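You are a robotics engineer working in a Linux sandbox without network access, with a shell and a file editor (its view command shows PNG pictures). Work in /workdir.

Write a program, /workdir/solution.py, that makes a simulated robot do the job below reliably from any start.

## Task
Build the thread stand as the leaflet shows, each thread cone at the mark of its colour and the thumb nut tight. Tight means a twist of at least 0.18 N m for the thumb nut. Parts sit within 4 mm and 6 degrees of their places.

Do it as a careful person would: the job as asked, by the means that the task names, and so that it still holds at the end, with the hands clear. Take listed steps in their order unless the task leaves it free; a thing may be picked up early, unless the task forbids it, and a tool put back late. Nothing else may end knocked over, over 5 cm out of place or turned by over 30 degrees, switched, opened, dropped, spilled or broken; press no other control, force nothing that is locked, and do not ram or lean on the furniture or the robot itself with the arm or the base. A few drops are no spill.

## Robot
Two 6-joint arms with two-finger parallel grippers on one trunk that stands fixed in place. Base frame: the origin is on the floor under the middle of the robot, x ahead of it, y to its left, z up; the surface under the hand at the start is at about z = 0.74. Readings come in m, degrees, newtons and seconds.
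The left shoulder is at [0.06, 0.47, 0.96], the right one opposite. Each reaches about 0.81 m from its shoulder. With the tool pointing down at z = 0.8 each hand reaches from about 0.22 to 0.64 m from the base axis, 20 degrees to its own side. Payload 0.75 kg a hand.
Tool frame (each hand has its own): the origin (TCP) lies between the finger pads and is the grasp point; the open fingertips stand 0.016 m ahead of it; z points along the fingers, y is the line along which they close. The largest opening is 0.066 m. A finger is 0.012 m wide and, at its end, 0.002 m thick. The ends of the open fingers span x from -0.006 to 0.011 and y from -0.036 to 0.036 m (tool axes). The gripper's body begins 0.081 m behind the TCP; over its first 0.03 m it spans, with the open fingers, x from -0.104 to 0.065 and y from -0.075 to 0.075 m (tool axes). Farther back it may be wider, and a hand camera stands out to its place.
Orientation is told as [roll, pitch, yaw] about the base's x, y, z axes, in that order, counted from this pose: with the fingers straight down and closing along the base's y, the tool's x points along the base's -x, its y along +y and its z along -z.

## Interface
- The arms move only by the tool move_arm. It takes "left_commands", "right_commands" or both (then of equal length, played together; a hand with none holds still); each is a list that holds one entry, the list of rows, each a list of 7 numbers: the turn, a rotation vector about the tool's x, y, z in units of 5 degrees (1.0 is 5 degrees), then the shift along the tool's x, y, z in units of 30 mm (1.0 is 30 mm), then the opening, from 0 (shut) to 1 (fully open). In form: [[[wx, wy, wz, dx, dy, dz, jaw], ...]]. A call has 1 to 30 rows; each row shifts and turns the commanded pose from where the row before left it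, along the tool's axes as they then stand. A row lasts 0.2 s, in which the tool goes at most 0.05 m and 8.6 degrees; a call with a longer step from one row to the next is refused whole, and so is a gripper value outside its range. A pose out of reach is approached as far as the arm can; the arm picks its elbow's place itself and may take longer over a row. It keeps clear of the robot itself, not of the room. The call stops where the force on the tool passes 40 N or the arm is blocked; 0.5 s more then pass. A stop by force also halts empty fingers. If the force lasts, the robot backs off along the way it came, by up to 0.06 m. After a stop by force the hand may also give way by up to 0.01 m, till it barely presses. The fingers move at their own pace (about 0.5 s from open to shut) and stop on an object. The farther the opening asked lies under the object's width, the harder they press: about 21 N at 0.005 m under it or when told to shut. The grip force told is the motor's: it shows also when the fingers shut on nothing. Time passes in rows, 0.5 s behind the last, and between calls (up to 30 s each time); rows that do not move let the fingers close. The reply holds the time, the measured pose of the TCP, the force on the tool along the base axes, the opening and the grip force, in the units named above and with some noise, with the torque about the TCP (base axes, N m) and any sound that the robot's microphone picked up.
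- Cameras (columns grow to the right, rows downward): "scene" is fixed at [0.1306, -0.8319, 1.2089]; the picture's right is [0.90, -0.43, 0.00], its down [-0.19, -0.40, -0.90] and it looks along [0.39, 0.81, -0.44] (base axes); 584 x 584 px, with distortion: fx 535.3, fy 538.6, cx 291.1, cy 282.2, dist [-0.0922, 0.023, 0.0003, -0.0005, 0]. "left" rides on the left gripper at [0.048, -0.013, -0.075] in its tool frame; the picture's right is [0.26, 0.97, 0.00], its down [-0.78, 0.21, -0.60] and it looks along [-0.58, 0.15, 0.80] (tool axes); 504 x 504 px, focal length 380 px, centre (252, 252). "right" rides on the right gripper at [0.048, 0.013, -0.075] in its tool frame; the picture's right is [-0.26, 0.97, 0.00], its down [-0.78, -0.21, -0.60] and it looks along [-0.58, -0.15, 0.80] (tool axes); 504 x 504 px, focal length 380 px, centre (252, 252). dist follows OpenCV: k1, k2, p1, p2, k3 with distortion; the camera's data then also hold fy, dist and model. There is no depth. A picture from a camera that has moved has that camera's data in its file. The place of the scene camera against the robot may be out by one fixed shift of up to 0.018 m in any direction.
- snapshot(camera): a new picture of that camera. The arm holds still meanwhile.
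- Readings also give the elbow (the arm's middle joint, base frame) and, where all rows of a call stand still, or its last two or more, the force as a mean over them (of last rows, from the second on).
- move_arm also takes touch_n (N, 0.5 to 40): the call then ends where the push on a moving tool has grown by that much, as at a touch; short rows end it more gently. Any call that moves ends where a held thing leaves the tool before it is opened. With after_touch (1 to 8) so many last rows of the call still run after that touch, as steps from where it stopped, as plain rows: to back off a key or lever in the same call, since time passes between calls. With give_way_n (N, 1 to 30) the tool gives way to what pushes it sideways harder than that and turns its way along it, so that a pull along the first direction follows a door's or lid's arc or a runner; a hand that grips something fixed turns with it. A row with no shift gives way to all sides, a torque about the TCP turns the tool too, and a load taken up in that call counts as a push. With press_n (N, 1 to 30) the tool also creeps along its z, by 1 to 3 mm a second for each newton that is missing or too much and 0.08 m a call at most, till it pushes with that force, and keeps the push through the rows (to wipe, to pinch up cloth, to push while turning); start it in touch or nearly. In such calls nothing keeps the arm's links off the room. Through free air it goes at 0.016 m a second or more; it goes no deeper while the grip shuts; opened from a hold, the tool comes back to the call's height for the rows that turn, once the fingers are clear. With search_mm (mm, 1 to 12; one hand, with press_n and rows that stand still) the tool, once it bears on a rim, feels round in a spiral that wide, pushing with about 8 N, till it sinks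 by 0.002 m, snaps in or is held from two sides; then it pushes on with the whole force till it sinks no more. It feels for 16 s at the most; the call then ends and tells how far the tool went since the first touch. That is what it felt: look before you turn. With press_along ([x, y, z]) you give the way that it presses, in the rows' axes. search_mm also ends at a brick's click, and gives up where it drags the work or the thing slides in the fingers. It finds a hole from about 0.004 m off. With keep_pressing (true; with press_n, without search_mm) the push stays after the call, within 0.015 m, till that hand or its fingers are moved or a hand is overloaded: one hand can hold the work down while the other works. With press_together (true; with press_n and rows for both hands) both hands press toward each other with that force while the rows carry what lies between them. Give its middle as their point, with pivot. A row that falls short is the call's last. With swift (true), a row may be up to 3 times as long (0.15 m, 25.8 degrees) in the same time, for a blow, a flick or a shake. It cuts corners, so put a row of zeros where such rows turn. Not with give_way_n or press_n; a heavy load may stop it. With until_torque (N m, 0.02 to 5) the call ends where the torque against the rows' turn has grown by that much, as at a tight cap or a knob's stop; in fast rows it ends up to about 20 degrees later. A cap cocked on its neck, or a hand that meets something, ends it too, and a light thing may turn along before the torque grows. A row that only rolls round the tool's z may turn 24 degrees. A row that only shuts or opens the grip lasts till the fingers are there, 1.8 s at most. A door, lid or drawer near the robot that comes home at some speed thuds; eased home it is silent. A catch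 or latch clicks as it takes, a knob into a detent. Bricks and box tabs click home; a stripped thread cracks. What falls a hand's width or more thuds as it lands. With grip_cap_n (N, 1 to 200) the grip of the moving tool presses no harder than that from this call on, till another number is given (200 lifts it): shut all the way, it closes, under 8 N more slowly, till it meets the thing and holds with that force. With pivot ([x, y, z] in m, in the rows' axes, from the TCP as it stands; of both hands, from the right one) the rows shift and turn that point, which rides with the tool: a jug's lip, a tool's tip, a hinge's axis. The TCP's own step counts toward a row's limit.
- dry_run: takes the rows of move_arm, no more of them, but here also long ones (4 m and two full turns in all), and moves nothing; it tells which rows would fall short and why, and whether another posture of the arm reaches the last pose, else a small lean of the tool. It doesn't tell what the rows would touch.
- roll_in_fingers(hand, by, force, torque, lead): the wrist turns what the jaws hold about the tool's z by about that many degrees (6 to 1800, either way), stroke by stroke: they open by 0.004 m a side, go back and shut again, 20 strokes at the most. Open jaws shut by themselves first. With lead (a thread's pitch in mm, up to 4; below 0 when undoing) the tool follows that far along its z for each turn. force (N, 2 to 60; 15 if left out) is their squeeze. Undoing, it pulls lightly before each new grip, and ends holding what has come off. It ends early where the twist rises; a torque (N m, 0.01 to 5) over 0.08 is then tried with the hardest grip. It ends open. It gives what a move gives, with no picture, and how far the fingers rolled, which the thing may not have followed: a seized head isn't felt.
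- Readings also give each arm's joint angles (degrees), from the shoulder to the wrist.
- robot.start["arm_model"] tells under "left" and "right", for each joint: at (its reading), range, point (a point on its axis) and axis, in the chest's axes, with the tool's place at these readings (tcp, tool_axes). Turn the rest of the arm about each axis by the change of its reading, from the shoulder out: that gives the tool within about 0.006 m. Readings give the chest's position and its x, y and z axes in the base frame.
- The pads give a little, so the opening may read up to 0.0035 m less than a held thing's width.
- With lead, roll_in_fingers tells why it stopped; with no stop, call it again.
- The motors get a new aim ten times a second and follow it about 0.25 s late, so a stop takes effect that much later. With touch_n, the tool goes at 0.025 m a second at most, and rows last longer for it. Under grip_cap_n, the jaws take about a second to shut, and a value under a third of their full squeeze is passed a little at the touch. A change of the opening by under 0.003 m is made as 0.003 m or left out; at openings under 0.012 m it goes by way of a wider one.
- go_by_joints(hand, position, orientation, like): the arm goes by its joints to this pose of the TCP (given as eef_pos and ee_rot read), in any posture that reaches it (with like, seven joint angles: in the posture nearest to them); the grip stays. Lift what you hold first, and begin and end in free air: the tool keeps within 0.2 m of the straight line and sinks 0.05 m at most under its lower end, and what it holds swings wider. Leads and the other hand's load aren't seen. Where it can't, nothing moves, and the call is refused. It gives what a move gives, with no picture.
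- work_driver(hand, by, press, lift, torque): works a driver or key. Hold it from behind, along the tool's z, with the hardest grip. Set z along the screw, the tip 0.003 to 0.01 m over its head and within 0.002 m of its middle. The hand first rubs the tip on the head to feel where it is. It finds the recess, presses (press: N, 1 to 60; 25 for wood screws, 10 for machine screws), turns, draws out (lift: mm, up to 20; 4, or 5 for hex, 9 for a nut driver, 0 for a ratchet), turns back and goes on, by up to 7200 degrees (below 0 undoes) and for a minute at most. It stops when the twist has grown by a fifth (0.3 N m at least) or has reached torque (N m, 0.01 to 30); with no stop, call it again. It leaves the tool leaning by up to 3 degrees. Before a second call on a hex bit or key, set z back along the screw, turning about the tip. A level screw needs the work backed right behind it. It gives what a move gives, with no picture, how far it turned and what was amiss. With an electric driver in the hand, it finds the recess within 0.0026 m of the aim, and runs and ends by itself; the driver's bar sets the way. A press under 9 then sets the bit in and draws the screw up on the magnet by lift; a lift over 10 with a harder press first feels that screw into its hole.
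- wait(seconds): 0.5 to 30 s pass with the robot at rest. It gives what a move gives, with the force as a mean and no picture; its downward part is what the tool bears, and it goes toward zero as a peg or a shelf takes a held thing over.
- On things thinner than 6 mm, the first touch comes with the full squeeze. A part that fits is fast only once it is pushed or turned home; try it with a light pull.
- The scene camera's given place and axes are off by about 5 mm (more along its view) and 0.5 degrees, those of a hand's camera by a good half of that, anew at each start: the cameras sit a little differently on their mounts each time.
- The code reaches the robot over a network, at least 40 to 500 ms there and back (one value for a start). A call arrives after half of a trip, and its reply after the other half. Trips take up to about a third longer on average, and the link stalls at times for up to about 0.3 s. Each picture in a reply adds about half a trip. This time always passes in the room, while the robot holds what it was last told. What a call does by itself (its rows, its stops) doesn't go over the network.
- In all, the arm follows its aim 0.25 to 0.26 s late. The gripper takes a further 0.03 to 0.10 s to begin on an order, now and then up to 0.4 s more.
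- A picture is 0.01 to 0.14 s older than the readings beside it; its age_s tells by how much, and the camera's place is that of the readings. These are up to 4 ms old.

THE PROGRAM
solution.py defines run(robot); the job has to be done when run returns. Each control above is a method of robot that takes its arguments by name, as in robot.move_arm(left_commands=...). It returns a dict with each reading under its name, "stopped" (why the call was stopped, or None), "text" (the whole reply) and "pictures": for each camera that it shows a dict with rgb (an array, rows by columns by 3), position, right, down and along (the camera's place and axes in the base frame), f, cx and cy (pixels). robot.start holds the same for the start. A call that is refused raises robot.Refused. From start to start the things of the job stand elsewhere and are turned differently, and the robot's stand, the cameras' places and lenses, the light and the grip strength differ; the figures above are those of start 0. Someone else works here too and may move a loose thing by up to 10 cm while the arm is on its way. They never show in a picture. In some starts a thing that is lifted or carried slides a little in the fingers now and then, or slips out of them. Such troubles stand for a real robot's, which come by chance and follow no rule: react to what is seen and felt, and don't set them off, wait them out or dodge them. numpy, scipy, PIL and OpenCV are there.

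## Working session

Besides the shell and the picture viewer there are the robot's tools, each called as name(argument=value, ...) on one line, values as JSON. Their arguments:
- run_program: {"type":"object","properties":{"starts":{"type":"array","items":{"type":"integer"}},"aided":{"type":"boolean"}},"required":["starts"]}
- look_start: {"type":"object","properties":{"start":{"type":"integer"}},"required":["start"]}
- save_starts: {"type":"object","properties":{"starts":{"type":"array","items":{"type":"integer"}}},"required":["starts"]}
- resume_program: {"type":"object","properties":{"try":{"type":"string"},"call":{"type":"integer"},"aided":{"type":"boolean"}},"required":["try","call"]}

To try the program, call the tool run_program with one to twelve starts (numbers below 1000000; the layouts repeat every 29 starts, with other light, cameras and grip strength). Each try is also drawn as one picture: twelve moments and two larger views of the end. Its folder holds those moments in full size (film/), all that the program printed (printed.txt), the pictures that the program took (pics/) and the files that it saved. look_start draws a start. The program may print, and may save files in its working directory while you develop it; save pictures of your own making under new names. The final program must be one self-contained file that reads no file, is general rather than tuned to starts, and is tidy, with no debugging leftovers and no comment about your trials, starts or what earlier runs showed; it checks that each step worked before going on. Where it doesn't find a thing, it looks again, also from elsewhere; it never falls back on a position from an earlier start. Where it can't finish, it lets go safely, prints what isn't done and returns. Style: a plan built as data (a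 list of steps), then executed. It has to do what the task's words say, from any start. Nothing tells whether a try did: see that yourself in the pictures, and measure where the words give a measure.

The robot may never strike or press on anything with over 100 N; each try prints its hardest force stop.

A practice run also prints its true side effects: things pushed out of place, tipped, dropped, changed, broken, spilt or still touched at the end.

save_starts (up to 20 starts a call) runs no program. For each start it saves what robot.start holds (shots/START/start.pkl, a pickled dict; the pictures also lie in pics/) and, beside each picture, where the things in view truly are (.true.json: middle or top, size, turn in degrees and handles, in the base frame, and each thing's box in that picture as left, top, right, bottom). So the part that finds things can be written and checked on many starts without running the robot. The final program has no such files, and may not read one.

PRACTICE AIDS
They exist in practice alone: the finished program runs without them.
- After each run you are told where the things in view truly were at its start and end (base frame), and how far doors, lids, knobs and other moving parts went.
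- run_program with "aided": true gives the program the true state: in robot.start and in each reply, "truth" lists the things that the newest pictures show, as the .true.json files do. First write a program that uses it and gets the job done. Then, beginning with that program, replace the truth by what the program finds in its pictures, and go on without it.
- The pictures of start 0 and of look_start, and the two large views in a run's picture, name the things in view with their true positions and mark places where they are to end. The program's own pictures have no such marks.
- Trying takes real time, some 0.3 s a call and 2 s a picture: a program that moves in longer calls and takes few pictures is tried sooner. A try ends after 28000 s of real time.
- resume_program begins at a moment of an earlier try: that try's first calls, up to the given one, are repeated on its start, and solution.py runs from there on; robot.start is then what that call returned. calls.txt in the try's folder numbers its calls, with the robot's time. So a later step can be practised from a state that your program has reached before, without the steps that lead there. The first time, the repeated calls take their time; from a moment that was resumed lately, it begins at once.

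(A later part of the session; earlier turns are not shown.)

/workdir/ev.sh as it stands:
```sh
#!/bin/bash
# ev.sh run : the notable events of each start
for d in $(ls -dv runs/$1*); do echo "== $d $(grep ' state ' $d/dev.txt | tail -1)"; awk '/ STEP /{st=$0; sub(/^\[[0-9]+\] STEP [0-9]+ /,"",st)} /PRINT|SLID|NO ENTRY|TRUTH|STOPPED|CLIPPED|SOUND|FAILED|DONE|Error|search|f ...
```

```bash
cd /workdir && ./ev.sh 031 150 22
```

```text
== runs/031_start12 [983] state s25 t=2153 real=2371 cpu=139 mb=423
[63] TRUTH plate [330. -255. 744.] off [15.3 -60.3 -0.6] tilt 0 yaw -86.0
[64] TRUTH plate [334. -270. 744.] off [19.3 -75.3 -0.6] tilt 0 yaw -86.0
[64] PRINT slide the base within reach: the plate is not at its place
[64] search plate [314.7 -194.7 740. ]
[67] found at [334.3 -270.5 739.7] [0. 0. 1.]
[673] NO ENTRY upper mast [0.3 1. 33.2 -0.6 0.3 0. ]
[689] NO ENTRY upper mast [-0.9 1.6 30.3 -0.3 0.6 0.3]
[704] NO ENTRY upper mast [-0.2 0.9 32.8 -0.2 0.4 0. ]
[720] NO ENTRY upper mast [1.1 1. 32.9 -0.1 -0.3 0.2]
[736] NO ENTRY upper mast [0.7 -0.3 32.3 -0.6 0.4 0. ]
[753] NO ENTRY upper mast [0.2 2.9 29.9 0.9 0.3 0.4]
[767] NO ENTRY upper mast [-0.3 3.1 38. -0. 0.4 -0.1]
[854] NO ENTRY thumb nut [-0.3 3.2 12.9 0. 0.7 0.1]
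[868] NO ENTRY thumb nut [-1.4 2.4 14.5 -0.6 0.7 -0.1]
[896] PRINT thumb nut: the fingers missed the thumb nut
[906] CLIPPED ['right hand out of reach, approached as far as the arm can: row 1 (row 1: the arm is stretched; short by 0.006 m and 2.0 degrees)']
[906] PRINT thumb nut: the right arm was at the end of its reach
[982] PRINT The thumb nut took a twist of about 0.39 N m.
[983] ALL DONE grip 29.0
== runs/031_start13 [958] state failed t=2033 real=1896 cpu=233 mb=414
[839] PRINT thumb nut: the thumb nut is not on its stud
[839] search thumb nut [412.9 -77.6 973.4]
[901] PRINT thumb nut: the thumb nut is not to be found
[901] search thumb nut [412.9 -77.6 740. ]
[958] PRINT thumb nut: the thumb nut is not to be found
[958] FAILED thumb nut
== runs/031_start14 [854] state s25 t=1995 real=1948 cpu=150 mb=428
[73] TRUTH plate held [535. -461. 767.] off [9.1 5.7 -5.6] tilt 2 yaw -104.0
[423] held v85 True sup 0.63 n 46 [5.5 -0.1 -2.1] [0.2 -0.9 -0.5] SLID holder
[423] NO ENTRY holder [-0.7 3. 14.6 -1.1 0.1 0.6]
[424] PRINT holder 4: the holder cannot be brought to its place as it is held
[444] held v89 True sup 0.84 n 64 [5.3 -0.1 5.8] [-0.1 -1.7 0.2] SLID holder
[458] held v90 True sup 0.61 n 47 [2.9 -0.2 3.1] [0.3 5.4 -0.7] SLID holder
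[458] NO ENTRY holder [-0.4 1.3 4.3 3.6 3.9 0.1]
[461] held v91 True sup 0.80 n 62 [0.8 0.1 -2.2] [0.3 -5.3 -0.7] SLID holder
[853] PRINT The thumb nut took a twist of about 0.35 N m.
[854] ALL DONE grip 26.1
== runs/031_start15 [850] state s25 t=1719 real=1753 cpu=134 mb=428
[680] NO ENTRY lower mast [0.6 -4. 43.8 -0.5 0.1 0.2]
[849] PRINT The thumb nut took a twist of about 0.38 N m.
[850] ALL DONE grip 33.0
== runs/031_start16 [833] state s25 t=1620 real=1676 cpu=142 mb=413
[155] TRUTH pin [425. -193. 796.] off [8.2 -11.2 0.1] tilt 0 yaw -57.0
[155] TRUTH pin [444. -222. 796.] off [8.3 -10.7 0.2] tilt 0 yaw -57.0
[155] TRUTH pin [463. -252. 796.] off [8.5 -11.2 0.2] tilt 0 yaw -57.0
[155] TRUTH pin [482. -281. 796.] off [8.6 -10.7 0.3] tilt 0 yaw -57.0
[156] TRUTH pin [426. -198. 796.] off [-9.7 13.3 0.2] tilt 0 yaw -57.0
[156] TRUTH pin [446. -227. 796.] off [-8.5 13.8 0.2] tilt 0 yaw -57.0
[156] TRUTH pin [465. -256. 796.] off [-8.4 14.3 0.3] tilt 0 yaw -57.0
[156] TRUTH pin [484. -285. 796.] off [10.6 -14.7 0.3] tilt 0 yaw -57.0
[157] TRUTH pin [465. -256. 796.] off [-8.4 14.3 0.3] tilt 0 yaw -57.0
[157] TRUTH pin [484. -285. 796.] off [10.6 -14.7 0.3] tilt 0 yaw -57.0
[158] TRUTH pin [465. -256. 796.] off [-8.4 14.3 0.3] tilt 0 yaw -57.0
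[158] TRUTH pin [484. -285. 796.] off [10.6 -14.7 0.3] tilt 0 yaw -56.0
[159] TRUTH pin [465. -256. 796.] off [-8.4 14.3 0.3] tilt 0 yaw -57.0
[159] TRUTH pin [484. -285. 796.] off [10.6 -14.7 0.3] tilt 0 yaw -56.0
[160] TRUTH pin [465. -256. 796.] off [-8.4 14.3 0.3] tilt 0 yaw -57.0
[160] TRUTH pin [484. -285. 796.] off [10.6 -14.7 0.3] tilt 0 yaw -56.0
[161] TRUTH pin [465. -256. 796.] off [-8.4 14.3 0.3] tilt 0 yaw -57.0
[161] TRUTH pin [484. -285. 796.] off [10.6 -14.7 0.3] tilt 0 yaw -56.0
[162] TRUTH pin [465. -256. 796.] off [-8.4 14.3 0.3] tilt 0 yaw -57.0
[162] TRUTH pin [484. -285. 796.] off [10.6 -14.7 0.3] tilt 0 yaw -56.0
[163] TRUTH pin [465. -256. 796.] off [-8.4 14.3 0.3] tilt 0 yaw -57.0
[163] TRUTH pin [484. -285. 796.] off [10.6 -14.7 0.3] tilt 0 yaw -56.0
== runs/031_start17 [708] state failed t=1408 real=1419 cpu=126 mb=419
[380] TRUTH holder [454. 401. 759.] off [36.8 -33.9 -0. ] tilt 0 yaw 47.0
[381] PRINT holder 4: the holder is not at its place
[381] search holder [417.2 435. 740. ]
[384] found at [453.4 396.5 740.2] [0. -0. 1.]
[689] STOPPED row 6 (right hand): the held thing left the tool
[689] PRINT guide arm: the right arm was stopped: stopped in row 6 (right hand): the held thing left the tool
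[693] search guide arm [534.7 -519.3 920.8]
[695] found at [545.3 -455.7 740.1] [0. 0. 1.]
[697] PRINT guide arm: the guide arm is not at its place
[697] search guide arm [545.3 -455.7 740.1]
[700] found at [545.3 -455.8 740. ] [0. 0. 1.]
[708] PRINT guide arm: the fingers missed the guide arm
[708] FAILED guide arm
== runs/031_start20 [1256] state failed t=2846 real=2399 cpu=286 mb=409
[97] held v30 True sup 1.00 n 170 [-0.9 0.1 0.7] [0. 4.2 -0. ] SLID plate
[829] TRUTH blue cone held [545. 404. 795.] off [-4.9 3.8 -46. ] tilt 0 yaw -98.0
[829] STOPPED row 8 (left hand): the held thing left the tool
[829] PRINT cone 1: the left arm was stopped: stopped in row 8 (left hand): the held thing left the tool
[833] search blue cone [550.4 399.7 786. ]
[835] found at [547.5 401.5 739.8] [0. 0. 1.]
[873] held v141 True sup 0.91 n 135 [2.3 0.2 9.5] [-0.3 -0.4 0.1] SLID lower mast
[1025] PRINT guide arm: the guide arm cannot be brought to its place
[1131] STOPPED row 9 (left hand): the held thing left the tool
[1131] PRINT guide arm: the left arm was stopped: stopped in row 9 (left hand): the held thing left the tool
[1135] search guide arm [381.8 401.2 788.1]
[1138] found at [365.4 399.9 739.9] [-0. 0. 1.]
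[1256] PRINT guide arm: the guide arm cannot be brought to its place
[1256] FAILED guide arm
== runs/031_start21 [467] state failed t=1091 real=948 cpu=103 mb=408
[86] PRINT slide the base within reach: the guide arm is not at its place
[86] search guide arm [315. 52.8 740.1]
[90] found at [296.9 -41.6 740.4] [0. 0. 1.]
[464] PRINT holder 4: out of the left arm's reach
[464] search holder [287.4 -135.2 781.1]
[467] found at [298.3 -165.9 740. ] [0. 0. 1.]
[467] PRINT holder 4: the holder cannot be reached
[467] PRINT holder 4: the holder cannot be reached
[467] FAILED holder 4
== runs/031_start23 [399] state failed t=1441 real=1309 cpu=429 mb=409
[144] PRINT slide the base within reach: the guide arm cannot be brought to its place as it is held
[155] SOUND heard: thud, thud, thud
[237] search guide arm [388.9 -227.4 840.5]
[290] PRINT pin 1: the guide arm is not to be found
[290] search guide arm [388.9 -227.4 740. ]
[346] PRINT pin 1: the guide arm is not to be found
[346] search guide arm [388.9 -227.4 740. ]
[399] PRINT pin 1: the guide arm is not to be found
[399] FAILED pin 1
== runs/031_start25 [189] state failed t=557 real=448 cpu=66 mb=416
[139] STOPPED row 1 (left hand): the held thing left the tool
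[145] PRINT slide the base within reach: the arms were stopped: stopped in row 1 (left hand): the held thing left the tool
[151] PRINT slide the base within reach: the base is not at its place
[151] search base [283.9 37.8 740. ]
[167] found at [277.9 42.3 740. ] [-0. 0. 1.]
[183] STOPPED row 6 (left hand): the held thing left the tool
[189] PRINT slide the base within reach: the arms were stopped: stopped in row 6 (left hand): the held thing left the tool
[189] FAILED slide the base within reach
```

```bash
cd /workdir; cat src/45_arm.py src/50_world.py src/70_grasp.py
```

```text
# ------------------------------------------------------------------ moving an arm

class Trouble(Exception):
    """A step did not work; it may be tried again."""


class Arm:
    """One arm, moved in true (calibrated) terms, with its sag and friction allowed for."""

    def __init__(self, robot, hand, calibration):
        self.robot, self.hand, self.calibration = robot, hand, calibration
        self.jaw, self.held, self.in_hand = 1.0, None, None
        self.home = joints_for(hand, tool_pose([0.3, 0.45 * SIDE[hand], 1.05], 0, 0))
        self.read(robot.start)
        self.aim, self.bias, self.adrift = self.motors, np.zeros(6), False

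    def read(self, reply):
        self.reply, self.width = reply, reply[self.hand + '_width']
        self.motors = joints_for(self.hand, read_pose(reply, self.hand))

    @property
    def pose(self):
        return self.calibration.tool(self.hand, self.motors)

    @property
    def q(self):
        return joints_for(self.hand, self.pose)

    @property
    def part(self):
        """The pose of what the fingers hold."""
        return self.pose @ self.in_hand

    @property
    def empty(self):
        return self.width < 2 * MM

    def balls(self, width=None):
        """The gripper and what it holds, as balls in the tool's frame."""
        balls = body_balls(max(self.width, self.jaw * FULL_OPENING) if width is None or self.held else width)
        return np.r_[balls, carry_balls(self.in_hand, self.held.kind.shape.balls())] if self.held else balls

    def to_motors(self, q):
        return self.calibration.motors(self.hand, forward(self.hand, q)[0])

    def aims(self, path, wrench=np.zeros(6)):
        """Motor aims that take the true joints along a path, pushing with `wrench` at the TCP."""
        aims, reached, lead = [], self.motors, np.zeros(6)
        for q, load in zip(path, np.broadcast_to(wrench, (len(path), 6))):
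            q = self.to_motors(q)
            moving = abs(q - reached) > 0.05 * DEG
            lead = np.where(moving, PLAY * np.sign(q - reached), lead)
            reached = np.where(moving, q, reached)
            torques = jacobian(self.hand, q).T @ load - weight_torques(self.hand, q)
            aims.append(reached + lead + self.bias + torques / STIFFNESS)
        return aims

    def rows(self, aims, splits=None):
        """The rows of move_arm for a list of aims, and the aim that each row ends at."""
        rows, ends, at = [], [], self.aim
        for aim in aims:
            T0 = forward(self.hand, at)[0]
            step = gap(T0, forward(self.hand, aim)[0])
            n = splits or int(max(norm(step[:3]) / 0.04, norm(step[3:]) / (7 * DEG))) + 1
            for k in range(1, n + 1):
                ends.append(at + (aim - at) * k / n)
                T1 = forward(self.hand, ends[-1])[0]
                d, T0 = inv(T0) @ T1, T1
                rows.append(np.r_[turn_of(d[:3, :3]) / (5 * DEG), d[:3, 3] / 0.03, self.jaw].tolist())
            at = aim
        return rows, ends

    def note(self, reply, aim):
        """Takes in the reply to a call that should have ended at `aim`."""
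        self.read(reply)
        self.aim = self.motors.copy() if reply['stopped'] else aim

    def take(self, reply, aim):
        self.note(reply, aim)
        if reply['stopped']:
            raise Trouble(f"the {self.hand} arm was stopped: {reply['stopped']}")
        if 'out of reach' in reply['text']:
            self.aim, self.adrift = self.aims([self.q])[0], True
            raise Trouble(f'the {self.hand} arm was at the end of its reach')

    def send(self, aims):
        rows, ends = self.rows(aims)
        for i in range(0, len(rows), 30):
            reply = self.robot.move_arm(**{self.hand + '_commands': [rows[i:i + 30]]})
            self.take(reply, ends[i:i + 30][-1])

    def follow(self, path, free=True, wrench=np.zeros(6)):
        """Goes along a path of true joint angles. In free air it learns from what it falls short."""
        goal = self.to_motors(path[-1])
        asked = abs(goal - self.motors) > 0.05 * DEG
        self.send(self.aims(path, wrench))
        if free:
            self.bias = np.clip(self.bias + 0.6 * asked * (goal - self.motors), -1.5 * DEG, 1.5 * DEG)

    def go_by_joints(self, motors):
        """From any posture to these motor angles; this also tells exactly what is commanded."""
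        T = forward(self.hand, motors)[0]
        like = np.insert(motors / DEG * ([-1, 1, 1, -1, 1, -1] if self.hand == 'left' else 1), 2, 0)
        angles = Rotation.from_matrix(T[:3, :3] @ FINGERS_DOWN).as_euler('xyz', degrees=True)
        self.note(self.robot.go_by_joints(hand=self.hand, position=T[:3, 3].tolist(),
                                          orientation=angles.tolist(), like=like.tolist()), motors)
        self.adrift = False

    def straight(self, goal, step, start=None):
        """Joint angles along a straight line of the tool."""
        start = self.pose if start is None else start
        move = gap(start, goal)
        n = int(max(norm(move[:3]) / step, norm(move[3:]) / (4 * DEG))) + 1
        poses = [nudged(start, move * k / n) for k in range(1, n + 1)]
        path = [joints_for(self.hand, T) for T in poses]
        if max(norm(wrist_of(self.hand, T)) for T in poses) > REACH + 6 * MM or not in_range(path[-1], 3 * DEG):
            raise Trouble(f'out of the {self.hand} arm\'s reach')
        return path

    def line(self, goal, step=10 * MM, **options):
        self.follow(self.straight(goal, step), **options)

    def settle(self, goal, point=(0, 0, 0), within=0.9 * MM, height=1.5 * MM, lean=0.8 * DEG, tries=10):
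        """Brings a point that rides with the tool to its place, in the end by the wrist alone."""
        for _ in range(tries):
            pose = self.pose
            shift = lever(pose[:3, :3] @ point)
            miss = np.r_[carry(goal, point) - carry(pose, point), gap(pose, goal)[3:]]
            if norm(miss[:2]) < within and abs(miss[2]) < height and norm(miss[3:]) < lean:
                break
            weights = 1 / np.r_[within / 5, within / 5, height / 2, [lean / 2] * 3]
            J = weights[:, None] * (shift @ jacobian(self.hand, self.q))
            ease = np.diag((np.array([0.1, 0.12, 0.12, 0.6, 0.6, 1.0]) * DEG) ** -2.0)
            if norm(miss[:3]) > 3 * MM or abs(miss[2]) > height or norm(miss[3:]) > lean:
                ease = ease / 100
            self.follow([self.q + np.linalg.solve(J.T @ J + ease, J.T @ (weights * miss))])
        return norm((carry(goal, point) - carry(self.pose, point))[:2])

    def grip(self, width):
        self.jaw = float(np.clip(width / FULL_OPENING, 0, 1))
        self.take(self.robot.move_arm(**{self.hand + '_commands': [[[0.0] * 6 + [self.jaw]] * 3]}), self.aim)

    def grips(self, kind):
        """Whether the fingers stand as they do on a part of this kind."""
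        return abs(self.width - (kind.width - 1.2) * MM) < 3.5 * MM

    def roll(self, angle, **options):
        """Turns the last joint alone; gives the torque against the turn, or None if that or a slip ended it."""
        n = int(abs(angle) / (12 * DEG)) + 1
        rows = [[0.0, 0.0, angle / n / (5 * DEG), 0.0, 0.0, 0.0, self.jaw]] * n
        reply = self.robot.move_arm(**{self.hand + '_commands': [rows]}, **options)
        if any(cause in (reply['stopped'] or '') for cause in ('torque', 'left the tool')):
            return self.note(reply, self.aim)
        self.take(reply, self.aim + np.eye(6)[5] * angle)
        return -np.sign(angle) * self.pose[:3, 2] @ reply[self.hand + '_torque']

    def push(self, poses, force):
        """Takes the held part through some poses while it is pushed down along its axis."""
        tools = [pose @ inv(self.in_hand) for pose in poses]
        wrench = np.r_[-UP, np.cross(tools[-1][:3, :3] @ self.in_hand[:3, 3], -UP)]
        self.follow([joints_for(self.hand, T) for T in tools], False, np.reshape(force, (-1, 1)) * wrench)

    def look(self):
        picture = self.robot.snapshot(camera=self.hand)['pictures'][self.hand]
        axes = Rotation.from_matrix(np.transpose([picture[k] for k in ('right', 'down', 'along')]))
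        tool = frame(picture['position'], axes.as_matrix()) @ inv(camera_mount(self.hand))
        self.motors = joints_for(self.hand, tool)
        blind = finger_mask(self.calibration.mount(self.hand), self.width)
        return self.calibration.place(View(picture, self.hand, self.motors, blind))

# ------------------------------------------------------------------ the table, and ways through it

TRUNK = Shape(100).block(oblong(700, 1600, 0, -155), oblong(700, 1600, 825, -155), 'any')


@dataclass(eq=False)
class Thing:
    kind: Kind
    pose: np.ndarray
    host: object = None      # the rack or the base, if it sits in one
    seat: object = None      # the place in the stand that it was brought to
    held: bool = False
    lost: bool = False
    fitted: bool = False     # whether it was seen to sit at its seat

    @property
    def place(self):
        return self.pose[:3, 3]

    @property
    def upright(self):
        return self.pose[2, 2] > 0.97 and self.place[2] < TABLE + 7 * MM

    @property
    def loose(self):
        return self.kind.width > 0 and not self.host and not self.held


class World:
    """What stands where, and collision-free ways for the arms."""

    def __init__(self):
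        self.things, self.table, self.marks, self.known = [], None, None, False

    def all(self, name):
        return [thing for thing in self.things if thing.kind.name == name]

    def one(self, name):
        return self.all(name)[0]

    def group(self, thing):
        """A thing and all that sits in it."""
        return [other for other in self.things if thing in (other, other.host)]

    def shape_of(self, thing):
        shape = Shape()
        for member in self.group(thing):
            shape.add(member.kind.shape, inv(thing.pose) @ member.pose)
        return shape

    def shift(self, thing, pose):
        move = pose @ inv(thing.pose)
        for member in self.group(thing):
            member.pose = move @ member.pose

    def solids_of(self, things):
        return [solid for thing in things if not thing.held for solid in thing.kind.shape.solids_at(thing.pose)]

    def solids(self, skip=()):
        """All that an arm could hit. Until the parts are known, the room that they may take counts too."""
        solids = [box((-1, -1, 0), (1.5, 1, TABLE - 5 * MM)), *TRUNK.solids]
        if not self.known:
            solids += [box((0, -1, 0), (1, 1, 0.89))]
        if not self.all('leaflet'):
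            solids += [box((0.52, -0.25, 0), (1, 0.36, 1.02))]
        return solids + self.walls() + self.solids_of(thing for thing in self.things if thing not in skip)

    def walls(self, margin=0.0):
        back = self.one('base').place[0] + 0.27 if self.all('base') else 0.67
        back, left = (back, 0.59) if self.table is None else self.table[1]
        return [box((back - margin, -1, 0), (2, 1, 2)), box((-1, left - margin, 0), (2, 2, 2))]

    def on_table(self, points, margin=0.0):
        least, most = self.table
        return ((points[..., :2] > least + margin) & (points[..., :2] < most - margin)).all(-1)

    def room(self, hand, path, balls, skip=()):
        """The least clearance of the arm at each point of a path."""
        every = np.concatenate([arm_balls(hand, q, balls) for q in path])
        return clearance(every, self.solids(skip)).reshape(len(path), -1).min(1)

    def route(self, arm, goal):
        """A path from where the arm is to the joint angles `goal`, slow where room is scarce."""
        hand, balls, start = arm.hand, arm.balls(), arm.q
        ends = [forward(hand, q)[0] for q in (start, goal)]

        def rise(T, height):
            """The way straight up from T, drawing in where the reach runs out."""
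            way = []
            for dz in np.arange(height - T[2, 3], 0.004, -0.02)[::-1]:
                up = raised(T, dz)
                w = wrist_of(hand, up)
                up[:2, 3] -= unit(w[:2]) * max(0, norm(w[:2]) - np.sqrt(REACH ** 2 - w[2] ** 2))
                way.append(joints_for(hand, up))
                way[-1][4] = min(way[-1][4], LIMITS[4, 1] - 7 * DEG)
            return way

        lowest, best = min(T[2, 3] for T in ends), (np.inf,)
        for height, via in [(h, []) for h in (0, lowest + 0.03, 0.9, 0.94, 0.98, 1.02, 1.06, 1.11, 1.16)] + \
                           [(h, [arm.home]) for h in (0.94, 1.0, 1.06, 1.14)]:
            corners = [start, *rise(ends[0], height), *via, *rise(ends[1], height)[::-1], goal]
            path = [start] + [a + (b - a) * t for a, b in zip(corners, corners[1:])
                              for t in np.linspace(0, 1, int(abs(b - a) @ JOINT_LEVERS / 0.012) + 2)[1:]]
            way = np.r_[0, np.cumsum(abs(np.diff(path, axis=0)) @ JOINT_LEVERS)]
            if way[-1] < best[0] and all(in_range(q, 4 * DEG) for q in corners[1:-1]):
                room = self.room(hand, path, balls)
                tools = np.array([forward(hand, q)[0] for q in path])
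                low = ramp((tools[1:, 2, :3] @ balls[:, :3].T).min(1) + tools[1:, 2, 3], TABLE + 0.12, TABLE + 0.1)
                cost = np.diff(way) @ (1 + 300 * np.exp(-room[1:] / (4.5 * MM)))
                cost += 3 * low @ norm(np.diff(tools[:, :2, 3], axis=0), axis=1)
                if cost < best[0] and room.min() > min(2 * MM, room[0] - 2 * MM, room[-1] - 2 * MM):
                    best = cost, room, way, path
        if best[0] == np.inf:
            raise Trouble(f'no free way for the {hand} arm')
        _, room, way, path = best
        rows = np.r_[0, np.cumsum(np.diff(way) / np.clip(room[1:], 0.012, 0.035 if arm.held else 0.05))]
        ticks = np.linspace(0, rows[-1], int(rows[-1]) + 2)[1:]
        return list(np.transpose([np.interp(ticks, rows, joint) for joint in np.transpose(path)])) + [goal]

    def go(self, arm, pose):
        arm.follow(self.route(arm, joints_for(arm.hand, pose)))

    def go_home(self, arm):
        if abs(arm.q - arm.home).max() > 5 * DEG:
            arm.follow(self.route(arm, arm.home))

    def screens(self, skip=()):
        return [(TRUNK, np.eye(4))] + [(t.kind.shape, t.pose) for t in self.things if t not in skip]

    def viewpoints(self, arm, target, distance, rng, steep=65 * DEG, skip=(), count=150):
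        """Free poses of the tool from which its camera sees a point, the most fitting first."""
        hand, mount, found = arm.hand, camera_mount(arm.hand), []
        for _ in range(count):
            swing, tilt = rng.uniform(-70, 70) * DEG, rng.uniform(-40, 45) * DEG
            far = distance * rng.uniform(0.9, 1.5)
            T = tool_pose(target, bearing(hand, target) + swing, tilt)
            sight = T[:3, :3] @ mount[:3, :3] @ unit(np.array([0, -0.27, 1]))
            T[:3, 3] -= T[:3, :3] @ mount[:3, 3] + sight * far
            q = reachable(hand, T)
            if q is not None and T[0, 3] > 0.21:
                cost = 2 * abs(np.arcsin(-sight[2]) - steep) + 2 * far / distance + 0.3 * abs(swing)
                found.append((cost + rng.uniform(0, 0.5), T, q))
        balls = arm.balls(FULL_OPENING)
        for _, T, q in sorted(found, key=first):
            eye = (T @ mount)[:3, 3]
            if self.room(hand, [q], balls)[0] > 0.015 and not any(
                    shape.hides(carry(inv(pose), eye), carry(inv(pose), target[None]))[0]
                    for shape, pose in self.screens(skip)):
                yield T



# ------------------------------------------------------------------ choosing grips

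TILTS = np.array([0, 10, 20, 28, 35, 42, 50, 60, 70, 90, 115]) * DEG
HOVER = 0.05
END_OVER_END = frame(UP * KINDS['pin'].top, rot_y(np.pi))
Grip = namedtuple('Grip', 'cost tool')


def alike(kind, pose):
    """All poses in which a part looks as it does in this one."""
    turns = kind.turns or 24
    poses = [pose @ frame(R=rot_z(2 * np.pi * k / turns)) for k in range(turns)]
    if kind.name == 'pin' and pose[2, 2] < 0.7:
        poses += [turned @ END_OVER_END for turned in poses]
    return poses


def least_cost(grips):
    return min((grip.cost for grip in grips.values()), default=np.inf)


def opening_for(kind):
    return min(kind.width * MM + 0.014, FULL_OPENING)


def hover_for(kind):
    """How far over its grip the tool stands well clear of a part."""
    return max(HOVER, kind.top - kind.grip * MM + 0.035)


def tools_on(kind, pose, tilt, side=0.0):
    """The poses in which the tool grips a part, with its fingertips just clear of what that rests on."""
    grip = tool_pose(UP * kind.grip * MM, side, tilt) @ frame(-PAD * [kind.name != 'thumb nut', 1, 1])
    floor = max(carry(pose, kind.shape.data[:, :3])[:, 2].min(), TABLE) + min(1.5, kind.width / 16) * MM
    fingers, tools = np.concatenate(finger_hulls(kind.width * MM)), []
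    slides = (0, 0.026) if kind.name == 'pin' and pose[2, 2] < 0.7 else (0,)
    for tool in (turned @ raised(grip, slide) for turned in alike(kind, pose) for slide in slides):
        rise = max(0, floor - carry(tool, fingers)[:, 2].min())
        if rise < 10 * MM and (pose[2, 2] > 0.7 or abs(tool[2, 1]) < 0.13):
            tools.append(raised(tool, rise))
    return tools


class Planner:
    """Chooses arms, grips and places to put things down."""

    def __init__(self, world):
        self.world, self.failed = world, []       # tool poses at which the last tries went wrong

    def easiest(self, hand, tools, lift, balls, skip):
        """Of some tool poses, the one that the arm works at best, from there up to `lift` above it."""
        options, best = [], Grip(np.inf, None)
        for tool in tools:
            path = [reachable(hand, tool)]
            path += [reachable(hand, raised(tool, lift))] if path[0] is not None else []
            if path[-1] is not None:
                stretch = max(norm(wrist_of(hand, raised(tool, h))) for h in (0, lift))
                cost = (np.arccos(np.clip(-tool[2, 2], -1, 1)) / (30 * DEG) + abs(path[0][3]) / (50 * DEG)
                        + abs(path[0][5]) / (150 * DEG) + ramp(stretch, 0.56, REACH) + ramp(stretch, 0.3, 0.2))
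                cost += 3 * sum(apart(tool, other) < 0.04 for other in self.failed)
                options.append((cost, tool, path))
        for cost, tool, path in sorted(options, key=first):
            if cost >= best.cost:
                break
            room = self.world.room(hand, path, balls, skip).min()
            cost += 3 * ramp(room, 9 * MM, 2 * MM) * (tool[2, 3] > TABLE + 0.03 or room < 4 * MM)
            cost += 4 * ramp(clearance(arm_balls(hand, path[0], balls), TRUNK.solids).min(), 0.03, 0.012)
            if room > 2 * MM and cost < best.cost:
                best = Grip(cost, tool)
        return best

    def grips(self, thing, pose, lift=None, only=None, skip=()):
        """The best tool pose for each way (hand, tilt, side) to hold a part that has this pose."""
        kind, grips = thing.kind, {}
        balls = body_balls(opening_for(kind))
        sides = np.arange(4 if kind.turns == 1 else 1) * np.pi / 2
        for way in only or product(SIDE, TILTS, sides):
            hand, tilt, side = way
            if norm(pose[:3, 3] - shoulder(hand)) < 0.9 and (tilt < 80 * DEG or pose[2, 2] < 0.7):
                tools = tools_on(kind, pose, tilt, side)
                grip = self.easiest(hand, tools, lift or hover_for(kind), balls, [thing, *skip])
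                if grip.tool is not None:
                    grips[way] = Grip(grip.cost + 0.4 * max(0, tilt / DEG - 28), grip.tool)
        return grips

    def hindrances(self, things):
        """The cost of the best grip on one of some parts if its neighbours go, those, and the room to keep."""
        loose, options = [other for other in self.world.things if other.loose], []
        for thing in things:
            for (hand, _, _), grip in self.grips(thing, thing.pose, skip=loose).items():
                balls = arm_balls(hand, joints_for(hand, grip.tool), body_balls(opening_for(thing.kind)))
                near = [other for other in loose if other is not thing
                        and clearance(balls, self.world.solids_of([other])).min() < 6 * MM]
                if near:
                    options.append((grip.cost + 3 * len(near), near, Solid(thing.pose, np.full(3, 0.13), True)))
        return min(options, key=first, default=(np.inf, [], None))

    @staticmethod
    def match(here, there):
        """The way to hold a part that suits two places best, and its cost."""
        return min(((here[way].cost + there[way].cost, way) for way in here if way in there),
                   default=(np.inf, None))

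    def spots(self, thing, rest, keep_out=()):
        """Free places for a part that rests on the table in some way, each with the room around it."""
        world, kind, upright = self.world, thing.kind, rest[2, 2] > 0.7
        others = world.solids_of(other for other in world.things if other is not thing) + list(keep_out)
        others += world.walls(0.03)
        balls, spots = carry_balls(rest, kind.shape.balls(0)), []
        for p in cells(*(np.arange(a + 0.04, b - 0.03, 0.03) for a, b in zip(*world.table)), TABLE):
            for yaw in np.arange(0, 2 * np.pi / ((kind.turns or 8) if upright else 1), np.pi / 4):
                placed = carry_balls(frame(p, rot_z(yaw)), balls)
                if norm(p - thing.place) > 0.05 and world.on_table(placed, 0.02 if upright else 0.06).all():
                    room = clearance(placed, others).min()
                    if room > 0.02:
                        spots.append((frame(p, rot_z(yaw)) @ rest, room))
        return spots

    def best_spot(self, thing, spots, here, there, giver, taker):
        """The cost of passing a part on by way of the best of some spots, that spot, and the first way to hold it."""
        kind, best = thing.kind, (np.inf, None, None)
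        ample = max(0.05, min(kind.top, 0.09))
        ways = {way for way in here if way[0] == giver} | {way for way in there if way[0] == taker}

        def bother(spot):
            far = max(norm((spot[0][:3, 3] - shoulder(hand))[:2]) for hand in (giver, taker))
            move = gap(thing.pose, spot[0])
            return (max(far, 0.45) - 2 * min(spot[1], ample) + 0.2 * norm(move[:3])
                    + 0.02 * norm(move[3:]) * (kind.turns == 1))

        ranked, enough = sorted(spots, key=bother), 10 if thing.upright and not kind.turns else 40
        for tried, (pose, room) in enumerate(ranked[:enough] + ranked[enough:13 * enough:5]):
            if tried >= 2 * enough and best[0] < 12:
                break
            between = self.grips(thing, pose, only=ways if pose[2, 2] > 0.7 else None)
            onward = 40 + 60 * norm(pose[:3, 3] - shoulder(taker)) if pose[2, 2] > 0.7 else 80 + least_cost(between)
            cost, way = self.match(here, between)
            cost += min(self.match(between, there)[0], onward) + 2 * ramp(room, ample, 0.02)
            best = min(best, (cost, pose, way), key=first)
        return best

    def stopover(self, thing, here, there, keep_out=()):
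        """The same over the whole table and both hands. A part is only laid down if it cannot be stood up."""
        for rest in thing.kind.rests:
            spots = self.spots(thing, rest, keep_out)
            hands = product({way[0] for way in here}, {way[0] for way in there} or SIDE)
            best = min((self.best_spot(thing, spots, here, there, *pair) for pair in sorted(hands)), key=first)
            if best[0] < np.inf:
                return best
        raise Trouble(f'no place to put the {thing.kind.name} down')

    def release_pose(self, arm, pose, lift):
        """The tool pose at which the held part has this pose, or one like it."""
        kind = arm.held.kind
        tools = [turned @ inv(arm.in_hand) for turned in alike(kind, pose)]
        tools = [tool for tool in tools if pose[2, 2] > 0.7 or abs(tool[2, 1]) < 0.13]
        tool = self.easiest(arm.hand, tools, lift, body_balls(opening_for(kind)), [arm.held]).tool
        if tool is None:
            raise Trouble(f'the {kind.name} cannot be brought to its place as it is held')
        return tool
```

```bash
cd /workdir && cat src/80_work.py src/85_drag.py
```

```text
# ------------------------------------------------------------------ handling parts

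class Seat(namedtuple('Seat', 'x y z entry mate')):
    """A part's place in the base's frame (mm), the height at which its foot meets its mate, and that mate."""

    @property
    def pose(self):
        return frame(np.array(self[:3]) * MM)

    @property
    def depth(self):
        return (self.entry - self.z) * MM


def seat_for(name, boss=0):
    mast = {'lower mast': (12, SOCKET_TOP, None), 'upper mast': (107, 147, 'lower mast'),
            'guide arm': (204, 240, 'upper mast'), 'thumb nut': (226, 240, 'guide arm')}
    spool = {'pin': (12, BOSS_TOP), 'plate': (BOSS_TOP, 112)}
    return Seat(*SOCKET, *mast[name]) if name in mast else Seat(*BOSSES[boss], *spool.get(name, (40.8, 112)), None)


def lift_at(kind, seat):
    """How far the hand rises to be clear of a seat, with the part or without it."""
    return max(seat.depth, kind.top - kind.grip * MM) + 0.018


class Handler:
    """Picks parts up and puts them down."""

    def __init__(self, robot):
        self.robot, self.calibration, self.world = robot, Calibration(), World()
        self.arms = {hand: Arm(robot, hand, self.calibration) for hand in SIDE}
        self.watch, self.planner = Watch(self.world, self.arms, self.calibration), Planner(self.world)

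    @property
    def base(self):
        return self.world.one('base')

    @property
    def goal(self):
        """The place of the base at which the right hand stands upright over the socket."""
        x = max(self.world.table[0][0] + 0.076, 0.29)
        ahead = x + SOCKET[0] * MM - shoulder('right')[0]
        return frame([x, min(shoulder('right')[1] + np.sqrt(0.53 ** 2 - ahead ** 2), 0.0), TABLE])

    def pick(self, thing, way, tool):
        """Grips a part in the given way and lifts it."""
        world, watch, kind, arm = self.world, self.watch, thing.kind, self.arms[way[0]]
        hover, seated = hover_for(kind), thing.host is self.base
        watch.use(arm)
        arm.jaw = 1.0
        self.planner.failed.append(tool)
        world.go(arm, raised(tool, hover))
        if not watch.fit(arm.look(), thing.host or thing, 10 * MM):
            (thing.host or thing).lost = True
            raise Trouble(f'the {kind.name} is not at its place')
        tool = min(tools_on(kind, thing.pose, *way[1:]), key=lambda option: apart(option, tool), default=tool)
        arm.jaw = opening_for(kind) / FULL_OPENING
        arm.settle(raised(tool, hover - 0.02), PAD, 2 * MM, 5 * MM, 2 * DEG)
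        arm.line(raised(tool, 3 * MM))
        arm.settle(tool, PAD, 1.2 * MM, 1.0 * MM, 1.2 * DEG, 5)
        arm.in_hand = inv(arm.pose) @ thing.pose
        if kind.name == 'pin' and arm.in_hand[2, 2] > 0:
            arm.in_hand = arm.in_hand @ END_OVER_END
        arm.in_hand[1, 3] -= carry(arm.in_hand, UP * kind.grip * MM)[1]
        arm.grip(0)
        if not arm.grips(kind):
            arm.grip(opening_for(kind))
            arm.line(raised(tool, hover))
            (thing.host or thing).lost = True
            raise Trouble(f'the fingers missed the {kind.name}')
        arm.held, thing.held, thing.host, self.planner.failed = thing, True, None, []
        arm.line(raised(arm.pose, thing.seat.depth + 0.015 if seated else HOVER), 6 * MM, free=False)
        return arm

    def let_go(self, arm, lift):
        thing = arm.held
        thing.pose, thing.held, thing.lost, arm.held = arm.part, False, True, None
        arm.grip(opening_for(thing.kind))
        arm.line(raised(arm.pose, lift), 8 * MM)
        arm.grip(FULL_OPENING)

    def put_down(self, arm, pose):
        thing = arm.held
        self.world.go(arm, raised(self.planner.release_pose(arm, pose, HOVER), 0.6 * HOVER))
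        self.watch.fit_held(arm.look(), arm)
        tool = self.planner.release_pose(arm, pose, HOVER)
        arm.settle(raised(tool, 6 * MM), arm.in_hand[:3, 3], 3 * MM, 2 * MM, 1.2 * DEG)
        arm.line(raised(tool, -1.5 * MM), 2 * MM, free=False)
        self.let_go(arm, HOVER)
        thing.lost = not self.watch.fit(arm.look(), thing)
        if thing.lost:
            raise Trouble(f'the {thing.kind.name} is not where it was put')

    def set_down(self, arm):
        """Gets the held part out of the hand, at the nearest place that suits."""
        thing, rack = arm.held, self.world.one('rack')
        spots = [sorted(map(first, self.planner.spots(thing, rest)), key=lambda T: norm(gap(T, arm.part)[:3]))[:90:3]
                 for rest in thing.kind.rests]
        holes = [rack.pose @ hole for name, hole in rack_holes() if name == thing.kind.name]
        holes = [hole for hole in holes if all(norm(hole[:3, 3] - other.place) > 0.01 for other in self.world.things)]
        for pose in sum(spots, holes):
            with suppress(Trouble):
                self.planner.release_pose(arm, pose, HOVER)
                return self.put_down(arm, pose)
            if not arm.held:
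                return
        raise Trouble(f'no place to put the {thing.kind.name} down')

    def grips_at_seat(self, thing, seat, base):
        """The ways to hold a part at its seat; there a steep one costs more than a stopover does."""
        grips = self.planner.grips(thing, base @ seat.pose, lift_at(thing.kind, seat))
        return {way: Grip(cost + 0.7 * max(0, way[1] / DEG - thing.kind.tilt), tool)
                for way, (cost, tool) in grips.items()}

    def make_room(self, things, here, keep_out=(), depth=0):
        """If neighbours leave only awkward grips on some parts, moves one of them. Tells whether it did."""
        if least_cost(here) > 4 and depth < 3:
            cost, near, room = self.planner.hindrances(things)
            if cost < least_cost(here) - 1:
                self.set_aside(near, [*keep_out, room], depth + 1)
                return True
        if not here:
            raise Trouble(f'the {things[0].kind.name} cannot be reached')
        return False

    def set_aside(self, things, keep_out=(), depth=0):
        """Moves the handiest of some parts to where it will be easy to take later, or makes room for that."""
        options = [(thing, self.planner.grips(thing, thing.pose)) for thing in things]
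        thing, here = min(options, key=lambda option: least_cost(option[1]))
        if not self.make_room(things, here, keep_out, depth):
            name, boss = thing.kind.name, 1 if thing.place[1] > 0 else 2
            boss = self.world.marks.index(name.split()[0]) if 'cone' in name else boss
            there = self.grips_at_seat(thing, seat_for(name, boss), self.goal)
            _, spot, way = self.planner.stopover(thing, here, there, keep_out)
            self.put_down(self.pick(thing, way, here[way].tool), spot)

    def fetch(self, things, seat):
        """Picks up one of some like parts such that it can be brought to a seat, if need be by way of stopovers."""
        planner, kind = self.planner, things[0].kind
        for arm in self.arms.values():
            if arm.held in things:
                with suppress(Trouble):
                    planner.release_pose(arm, self.base.pose @ seat.pose, seat.depth + 0.01)
                    return arm
            if arm.held:
                self.set_down(arm)
        for _ in range(7):
            there = self.grips_at_seat(things[0], seat, self.base.pose)
            if not there:
                break
            options = [(thing, planner.grips(thing, thing.pose)) for thing in things]
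            thing, here = min(options, key=lambda option: (planner.match(option[1], there)[0], least_cost(option[1])))
            cost, way = planner.match(here, there)
            if way and (way[1] <= kind.tilt * DEG or kind.racked and way[1] < 55 * DEG):
                return self.pick(thing, way, here[way].tool)
            if not self.make_room(things, here):
                detour, spot, first_way = planner.stopover(thing, here, there)
                if way and cost < detour + 2:
                    return self.pick(thing, way, here[way].tool)
                self.put_down(self.pick(thing, first_way, here[first_way].tool), spot)
        raise Trouble(f'the {kind.name} cannot be brought to its place')

    def check_seat(self, thing, views=()):
        """Looks whether a part is on its mate, and whether it sits at its place there."""
        watch, seat, last, views = self.watch, thing.seat, thing.pose, list(views)
        for steep in (None, 50 * DEG, 30 * DEG, 60 * DEG):
            if steep:
                top = carry(self.base.pose @ seat.pose, UP * thing.kind.top * 0.7)
                views = watch.look_at(watch.nearer(top), top, 0.17, steep, [thing])
            for view in views:
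                thing.host = None
                if watch.fit(view, self.base, 4 * MM) is False:
                    continue
                thing.pose = self.base.pose @ seat.pose
                if watch.fit_alone(view, thing, spread(0.4, 2, 0.8, 1.5), seat.depth - 3 * MM):
                    last, thing.lost = thing.pose, False
                    off = gap(self.base.pose @ seat.pose, thing.pose)
                    thing.fitted = bool(norm(off[:2]) < 4 * MM and abs(off[2]) < 3.2 * MM)
                thing.pose, thing.host = last, None if thing.lost else self.base
                if thing.fitted:
                    return

    def recover(self):
        """After trouble: finds out what the hands still hold, and looks for what has gone astray."""
        for arm in self.arms.values():
            if arm.held:
                arm.grip(0)
                if arm.empty:
                    self.let_go(arm, 0.02)
            if arm.adrift:
                self.world.go_home(arm)
                arm.go_by_joints(arm.aim)
        for thing in self.world.things:
            if thing.lost and thing.seat and norm((thing.pose - self.base.pose @ thing.seat.pose)[:2, 3]) < 0.015:
                self.check_seat(thing)
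            if thing.lost:
                self.watch.search(thing)


class Hauler(Handler):
    """Slides the base, with both hands, to within the reach of both arms."""

    FRICTION = 20.0

    def legs(self):
        """The ways that are left to go: toward the robot, and then sideways."""
        start, x = levelled(self.base.pose), self.goal[0, 3]
        corners = [start, frame([x, start[1, 3], TABLE]), self.goal]
        if abs(start[0, 3] - x) < 0.012 and abs(yaw_of(start)) < 8 * DEG:
            corners = corners[::2]
        return [[nudged(a, gap(a, b) * t) for t in np.linspace(0, 1, int(norm(gap(a, b)[:3]) / 0.008) + 2)]
                for a, b in zip(corners, corners[1:]) if norm(gap(a, b)[:3]) > 0.012]

    def grips_on_base(self, way):
        """For each hand, its pose on an outer boss in the base's frame, closing along the way if it can."""
        world, grips = self.world, {}
        skip = [thing for thing in world.things if thing.loose] + [self.base]
        heading, balls = unit(gap(way[0], way[-1])[:3]), body_balls(0.04)
        for hand, boss in zip(SIDE, BOSSES[::3]):
            options = []
            for tilt, side in product(TILTS[:-2], np.arange(-90, 91, 15) * DEG):
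                tool = tool_pose(np.array([*boss, 24]) * MM, side, tilt) @ frame(-PAD)
                placed = carry_balls(tool, balls)
                own_side = (placed[:, 1] * SIDE[hand] - placed[:, 3]).min() > 0.02
                if own_side and clearance(placed, self.base.kind.shape.solids).min() > -1.5 * MM:
                    cost = max(self.planner.easiest(hand, [pose @ tool], HOVER, balls, skip).cost
                               for pose in way[::8] + way[-1:])
                    options.append((cost + 12 * (tool[:3, 0] @ heading / np.cos(tilt)) ** 2, tilt, side, tool))
            cost, _, _, grips[hand] = min(options)
            if cost == np.inf:
                raise Trouble(f'the {hand} hand cannot reach the base')
        return grips

    def in_the_way(self, legs, grips):
        """The loose parts that the base or the hands would meet."""
        swept = [self.base.kind.shape.solids_at(pose)[0] for way in legs for pose in way[1:]]
        hands = np.concatenate([arm_balls(hand, joints_for(hand, pose @ tool), body_balls(0.045))
                                for way, tools in zip(legs, grips) for hand, tool in tools.items()
                                for pose in way[::2] + way[-1:]])
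        return [thing for thing in self.world.things if thing.loose and (
            clearance(carry_balls(thing.pose, thing.kind.shape.balls(0)), swept).min() < 0.015
            or clearance(hands, self.world.solids_of([thing])).min() < 0.012)]

    def clear_way(self, legs, grips):
        keep_out = [Solid(pose, np.array([0.075, 0.175, 0.1]), False)
                    for way in legs for pose in way[::2] + way[-1:]]
        for _ in range(14):
            things = self.in_the_way(legs, grips)
            if not things:
                return
            self.set_aside(things, keep_out)
        raise Trouble('the way of the base is not clear')

    def take_boss(self, arm, grip):
        arm.jaw = 1.0
        self.world.go(arm, raised(self.base.pose @ grip, HOVER))
        if not self.watch.fit(arm.look(), self.base):
            self.base.lost = True
            raise Trouble('the base is not at its place')
        tool = self.base.pose @ grip
        arm.jaw = 0.04 / FULL_OPENING
        arm.settle(raised(tool, 0.6 * HOVER), PAD, 2 * MM, 5 * MM, 2 * DEG)
        arm.line(raised(tool, 3 * MM))
        arm.settle(tool, PAD, 1.5 * MM, 1.5 * MM, 1.5 * DEG, 4)
        arm.grip(0)
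        if abs(arm.width - 0.0225) > 4 * MM:
            raise Trouble('the fingers missed the base')

    def move_both(self, aims):
        rows = {hand + '_commands': [arm.rows(aims[hand], 2)[0]] for hand, arm in self.arms.items()}
        reply = self.robot.move_arm(**rows)
        for hand, arm in self.arms.items():
            arm.note(reply, aims[hand][-1])
        if reply['stopped']:
            raise Trouble(f"the arms were stopped: {reply['stopped']}")

    def drag(self, way):
        """Slides the base with both hands. The soft arms pull ahead by what friction holds back."""
        holds = {hand: inv(way[0]) @ arm.pose for hand, arm in self.arms.items()}
        widths = np.array([arm.width for arm in self.arms.values()])
        pulls, extras = ({hand: np.zeros(6) for hand in SIDE} for _ in range(2))
        for k in list(range(1, len(way), 3)) + [len(way) - 1] * 2:
            poses, aims = (way[k:k + 3] + way[-1:] * 3)[:3], {}
            for hand, arm in self.arms.items():
                heading = unit((poses[-1] @ holds[hand] - way[k - 1] @ holds[hand])[:3, 3])
                pull = np.r_[self.FRICTION / 2 * heading, 0, 0, 0] + extras[hand]
                aims[hand] = arm.aims([joints_for(hand, pose @ holds[hand]) for pose in poses],
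                                      np.linspace(pulls[hand], pull, 4)[1:])
                pulls[hand] = pull
            self.move_both(aims)
            for hand, arm in self.arms.items():
                J = jacobian(hand, arm.q)[:2]
                lag = (poses[-1] @ holds[hand] - arm.pose)[:2, 3]
                extras[hand][:2] = np.clip(extras[hand][:2] + 0.4 * np.linalg.solve(J / STIFFNESS @ J.T, lag), -10, 10)
            left, right = (carry(arm.pose, PAD) for arm in self.arms.values())
            row = frame([*(left + right)[:2] / 2, TABLE], rot_z(np.arctan2(*(left - right)[:2] * [-1, 1])))
            self.world.shift(self.base, row @ frame([-BOSSES[0][0] * MM, 0, 0]))
            if abs(widths - [arm.width for arm in self.arms.values()]).max() > 1.2 * MM:
                break
        self.move_both({hand: arm.aims([arm.q] * 4, np.linspace(pulls[hand], 0, 5)[1:])
                        for hand, arm in self.arms.items()})

    def release(self):
        low = [arm for arm in self.arms.values() if arm.pose[2, 3] < TABLE + 0.07]
        for arm in low:
            arm.grip(0.04)
        for arm in low:
            arm.line(raised(arm.pose, HOVER))
            arm.grip(FULL_OPENING)

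    def bring_base(self):
        for _ in range(8):
            legs = self.legs()
            if not legs:
                break
            grips = [self.grips_on_base(way) for way in legs]
            self.clear_way(legs, grips)
            for arm in self.arms.values():
                self.world.go_home(arm)
            try:
                for hand, arm in self.arms.items():
                    self.take_boss(arm, grips[0][hand])
                self.drag((self.legs() or legs)[0])
            finally:
                self.release()
            if not self.watch.fit(self.arms['right'].look(), self.base, 15 * MM):
                self.watch.search(self.base)
        for arm in self.arms.values():
            self.watch.calibrate(arm, 3)
```

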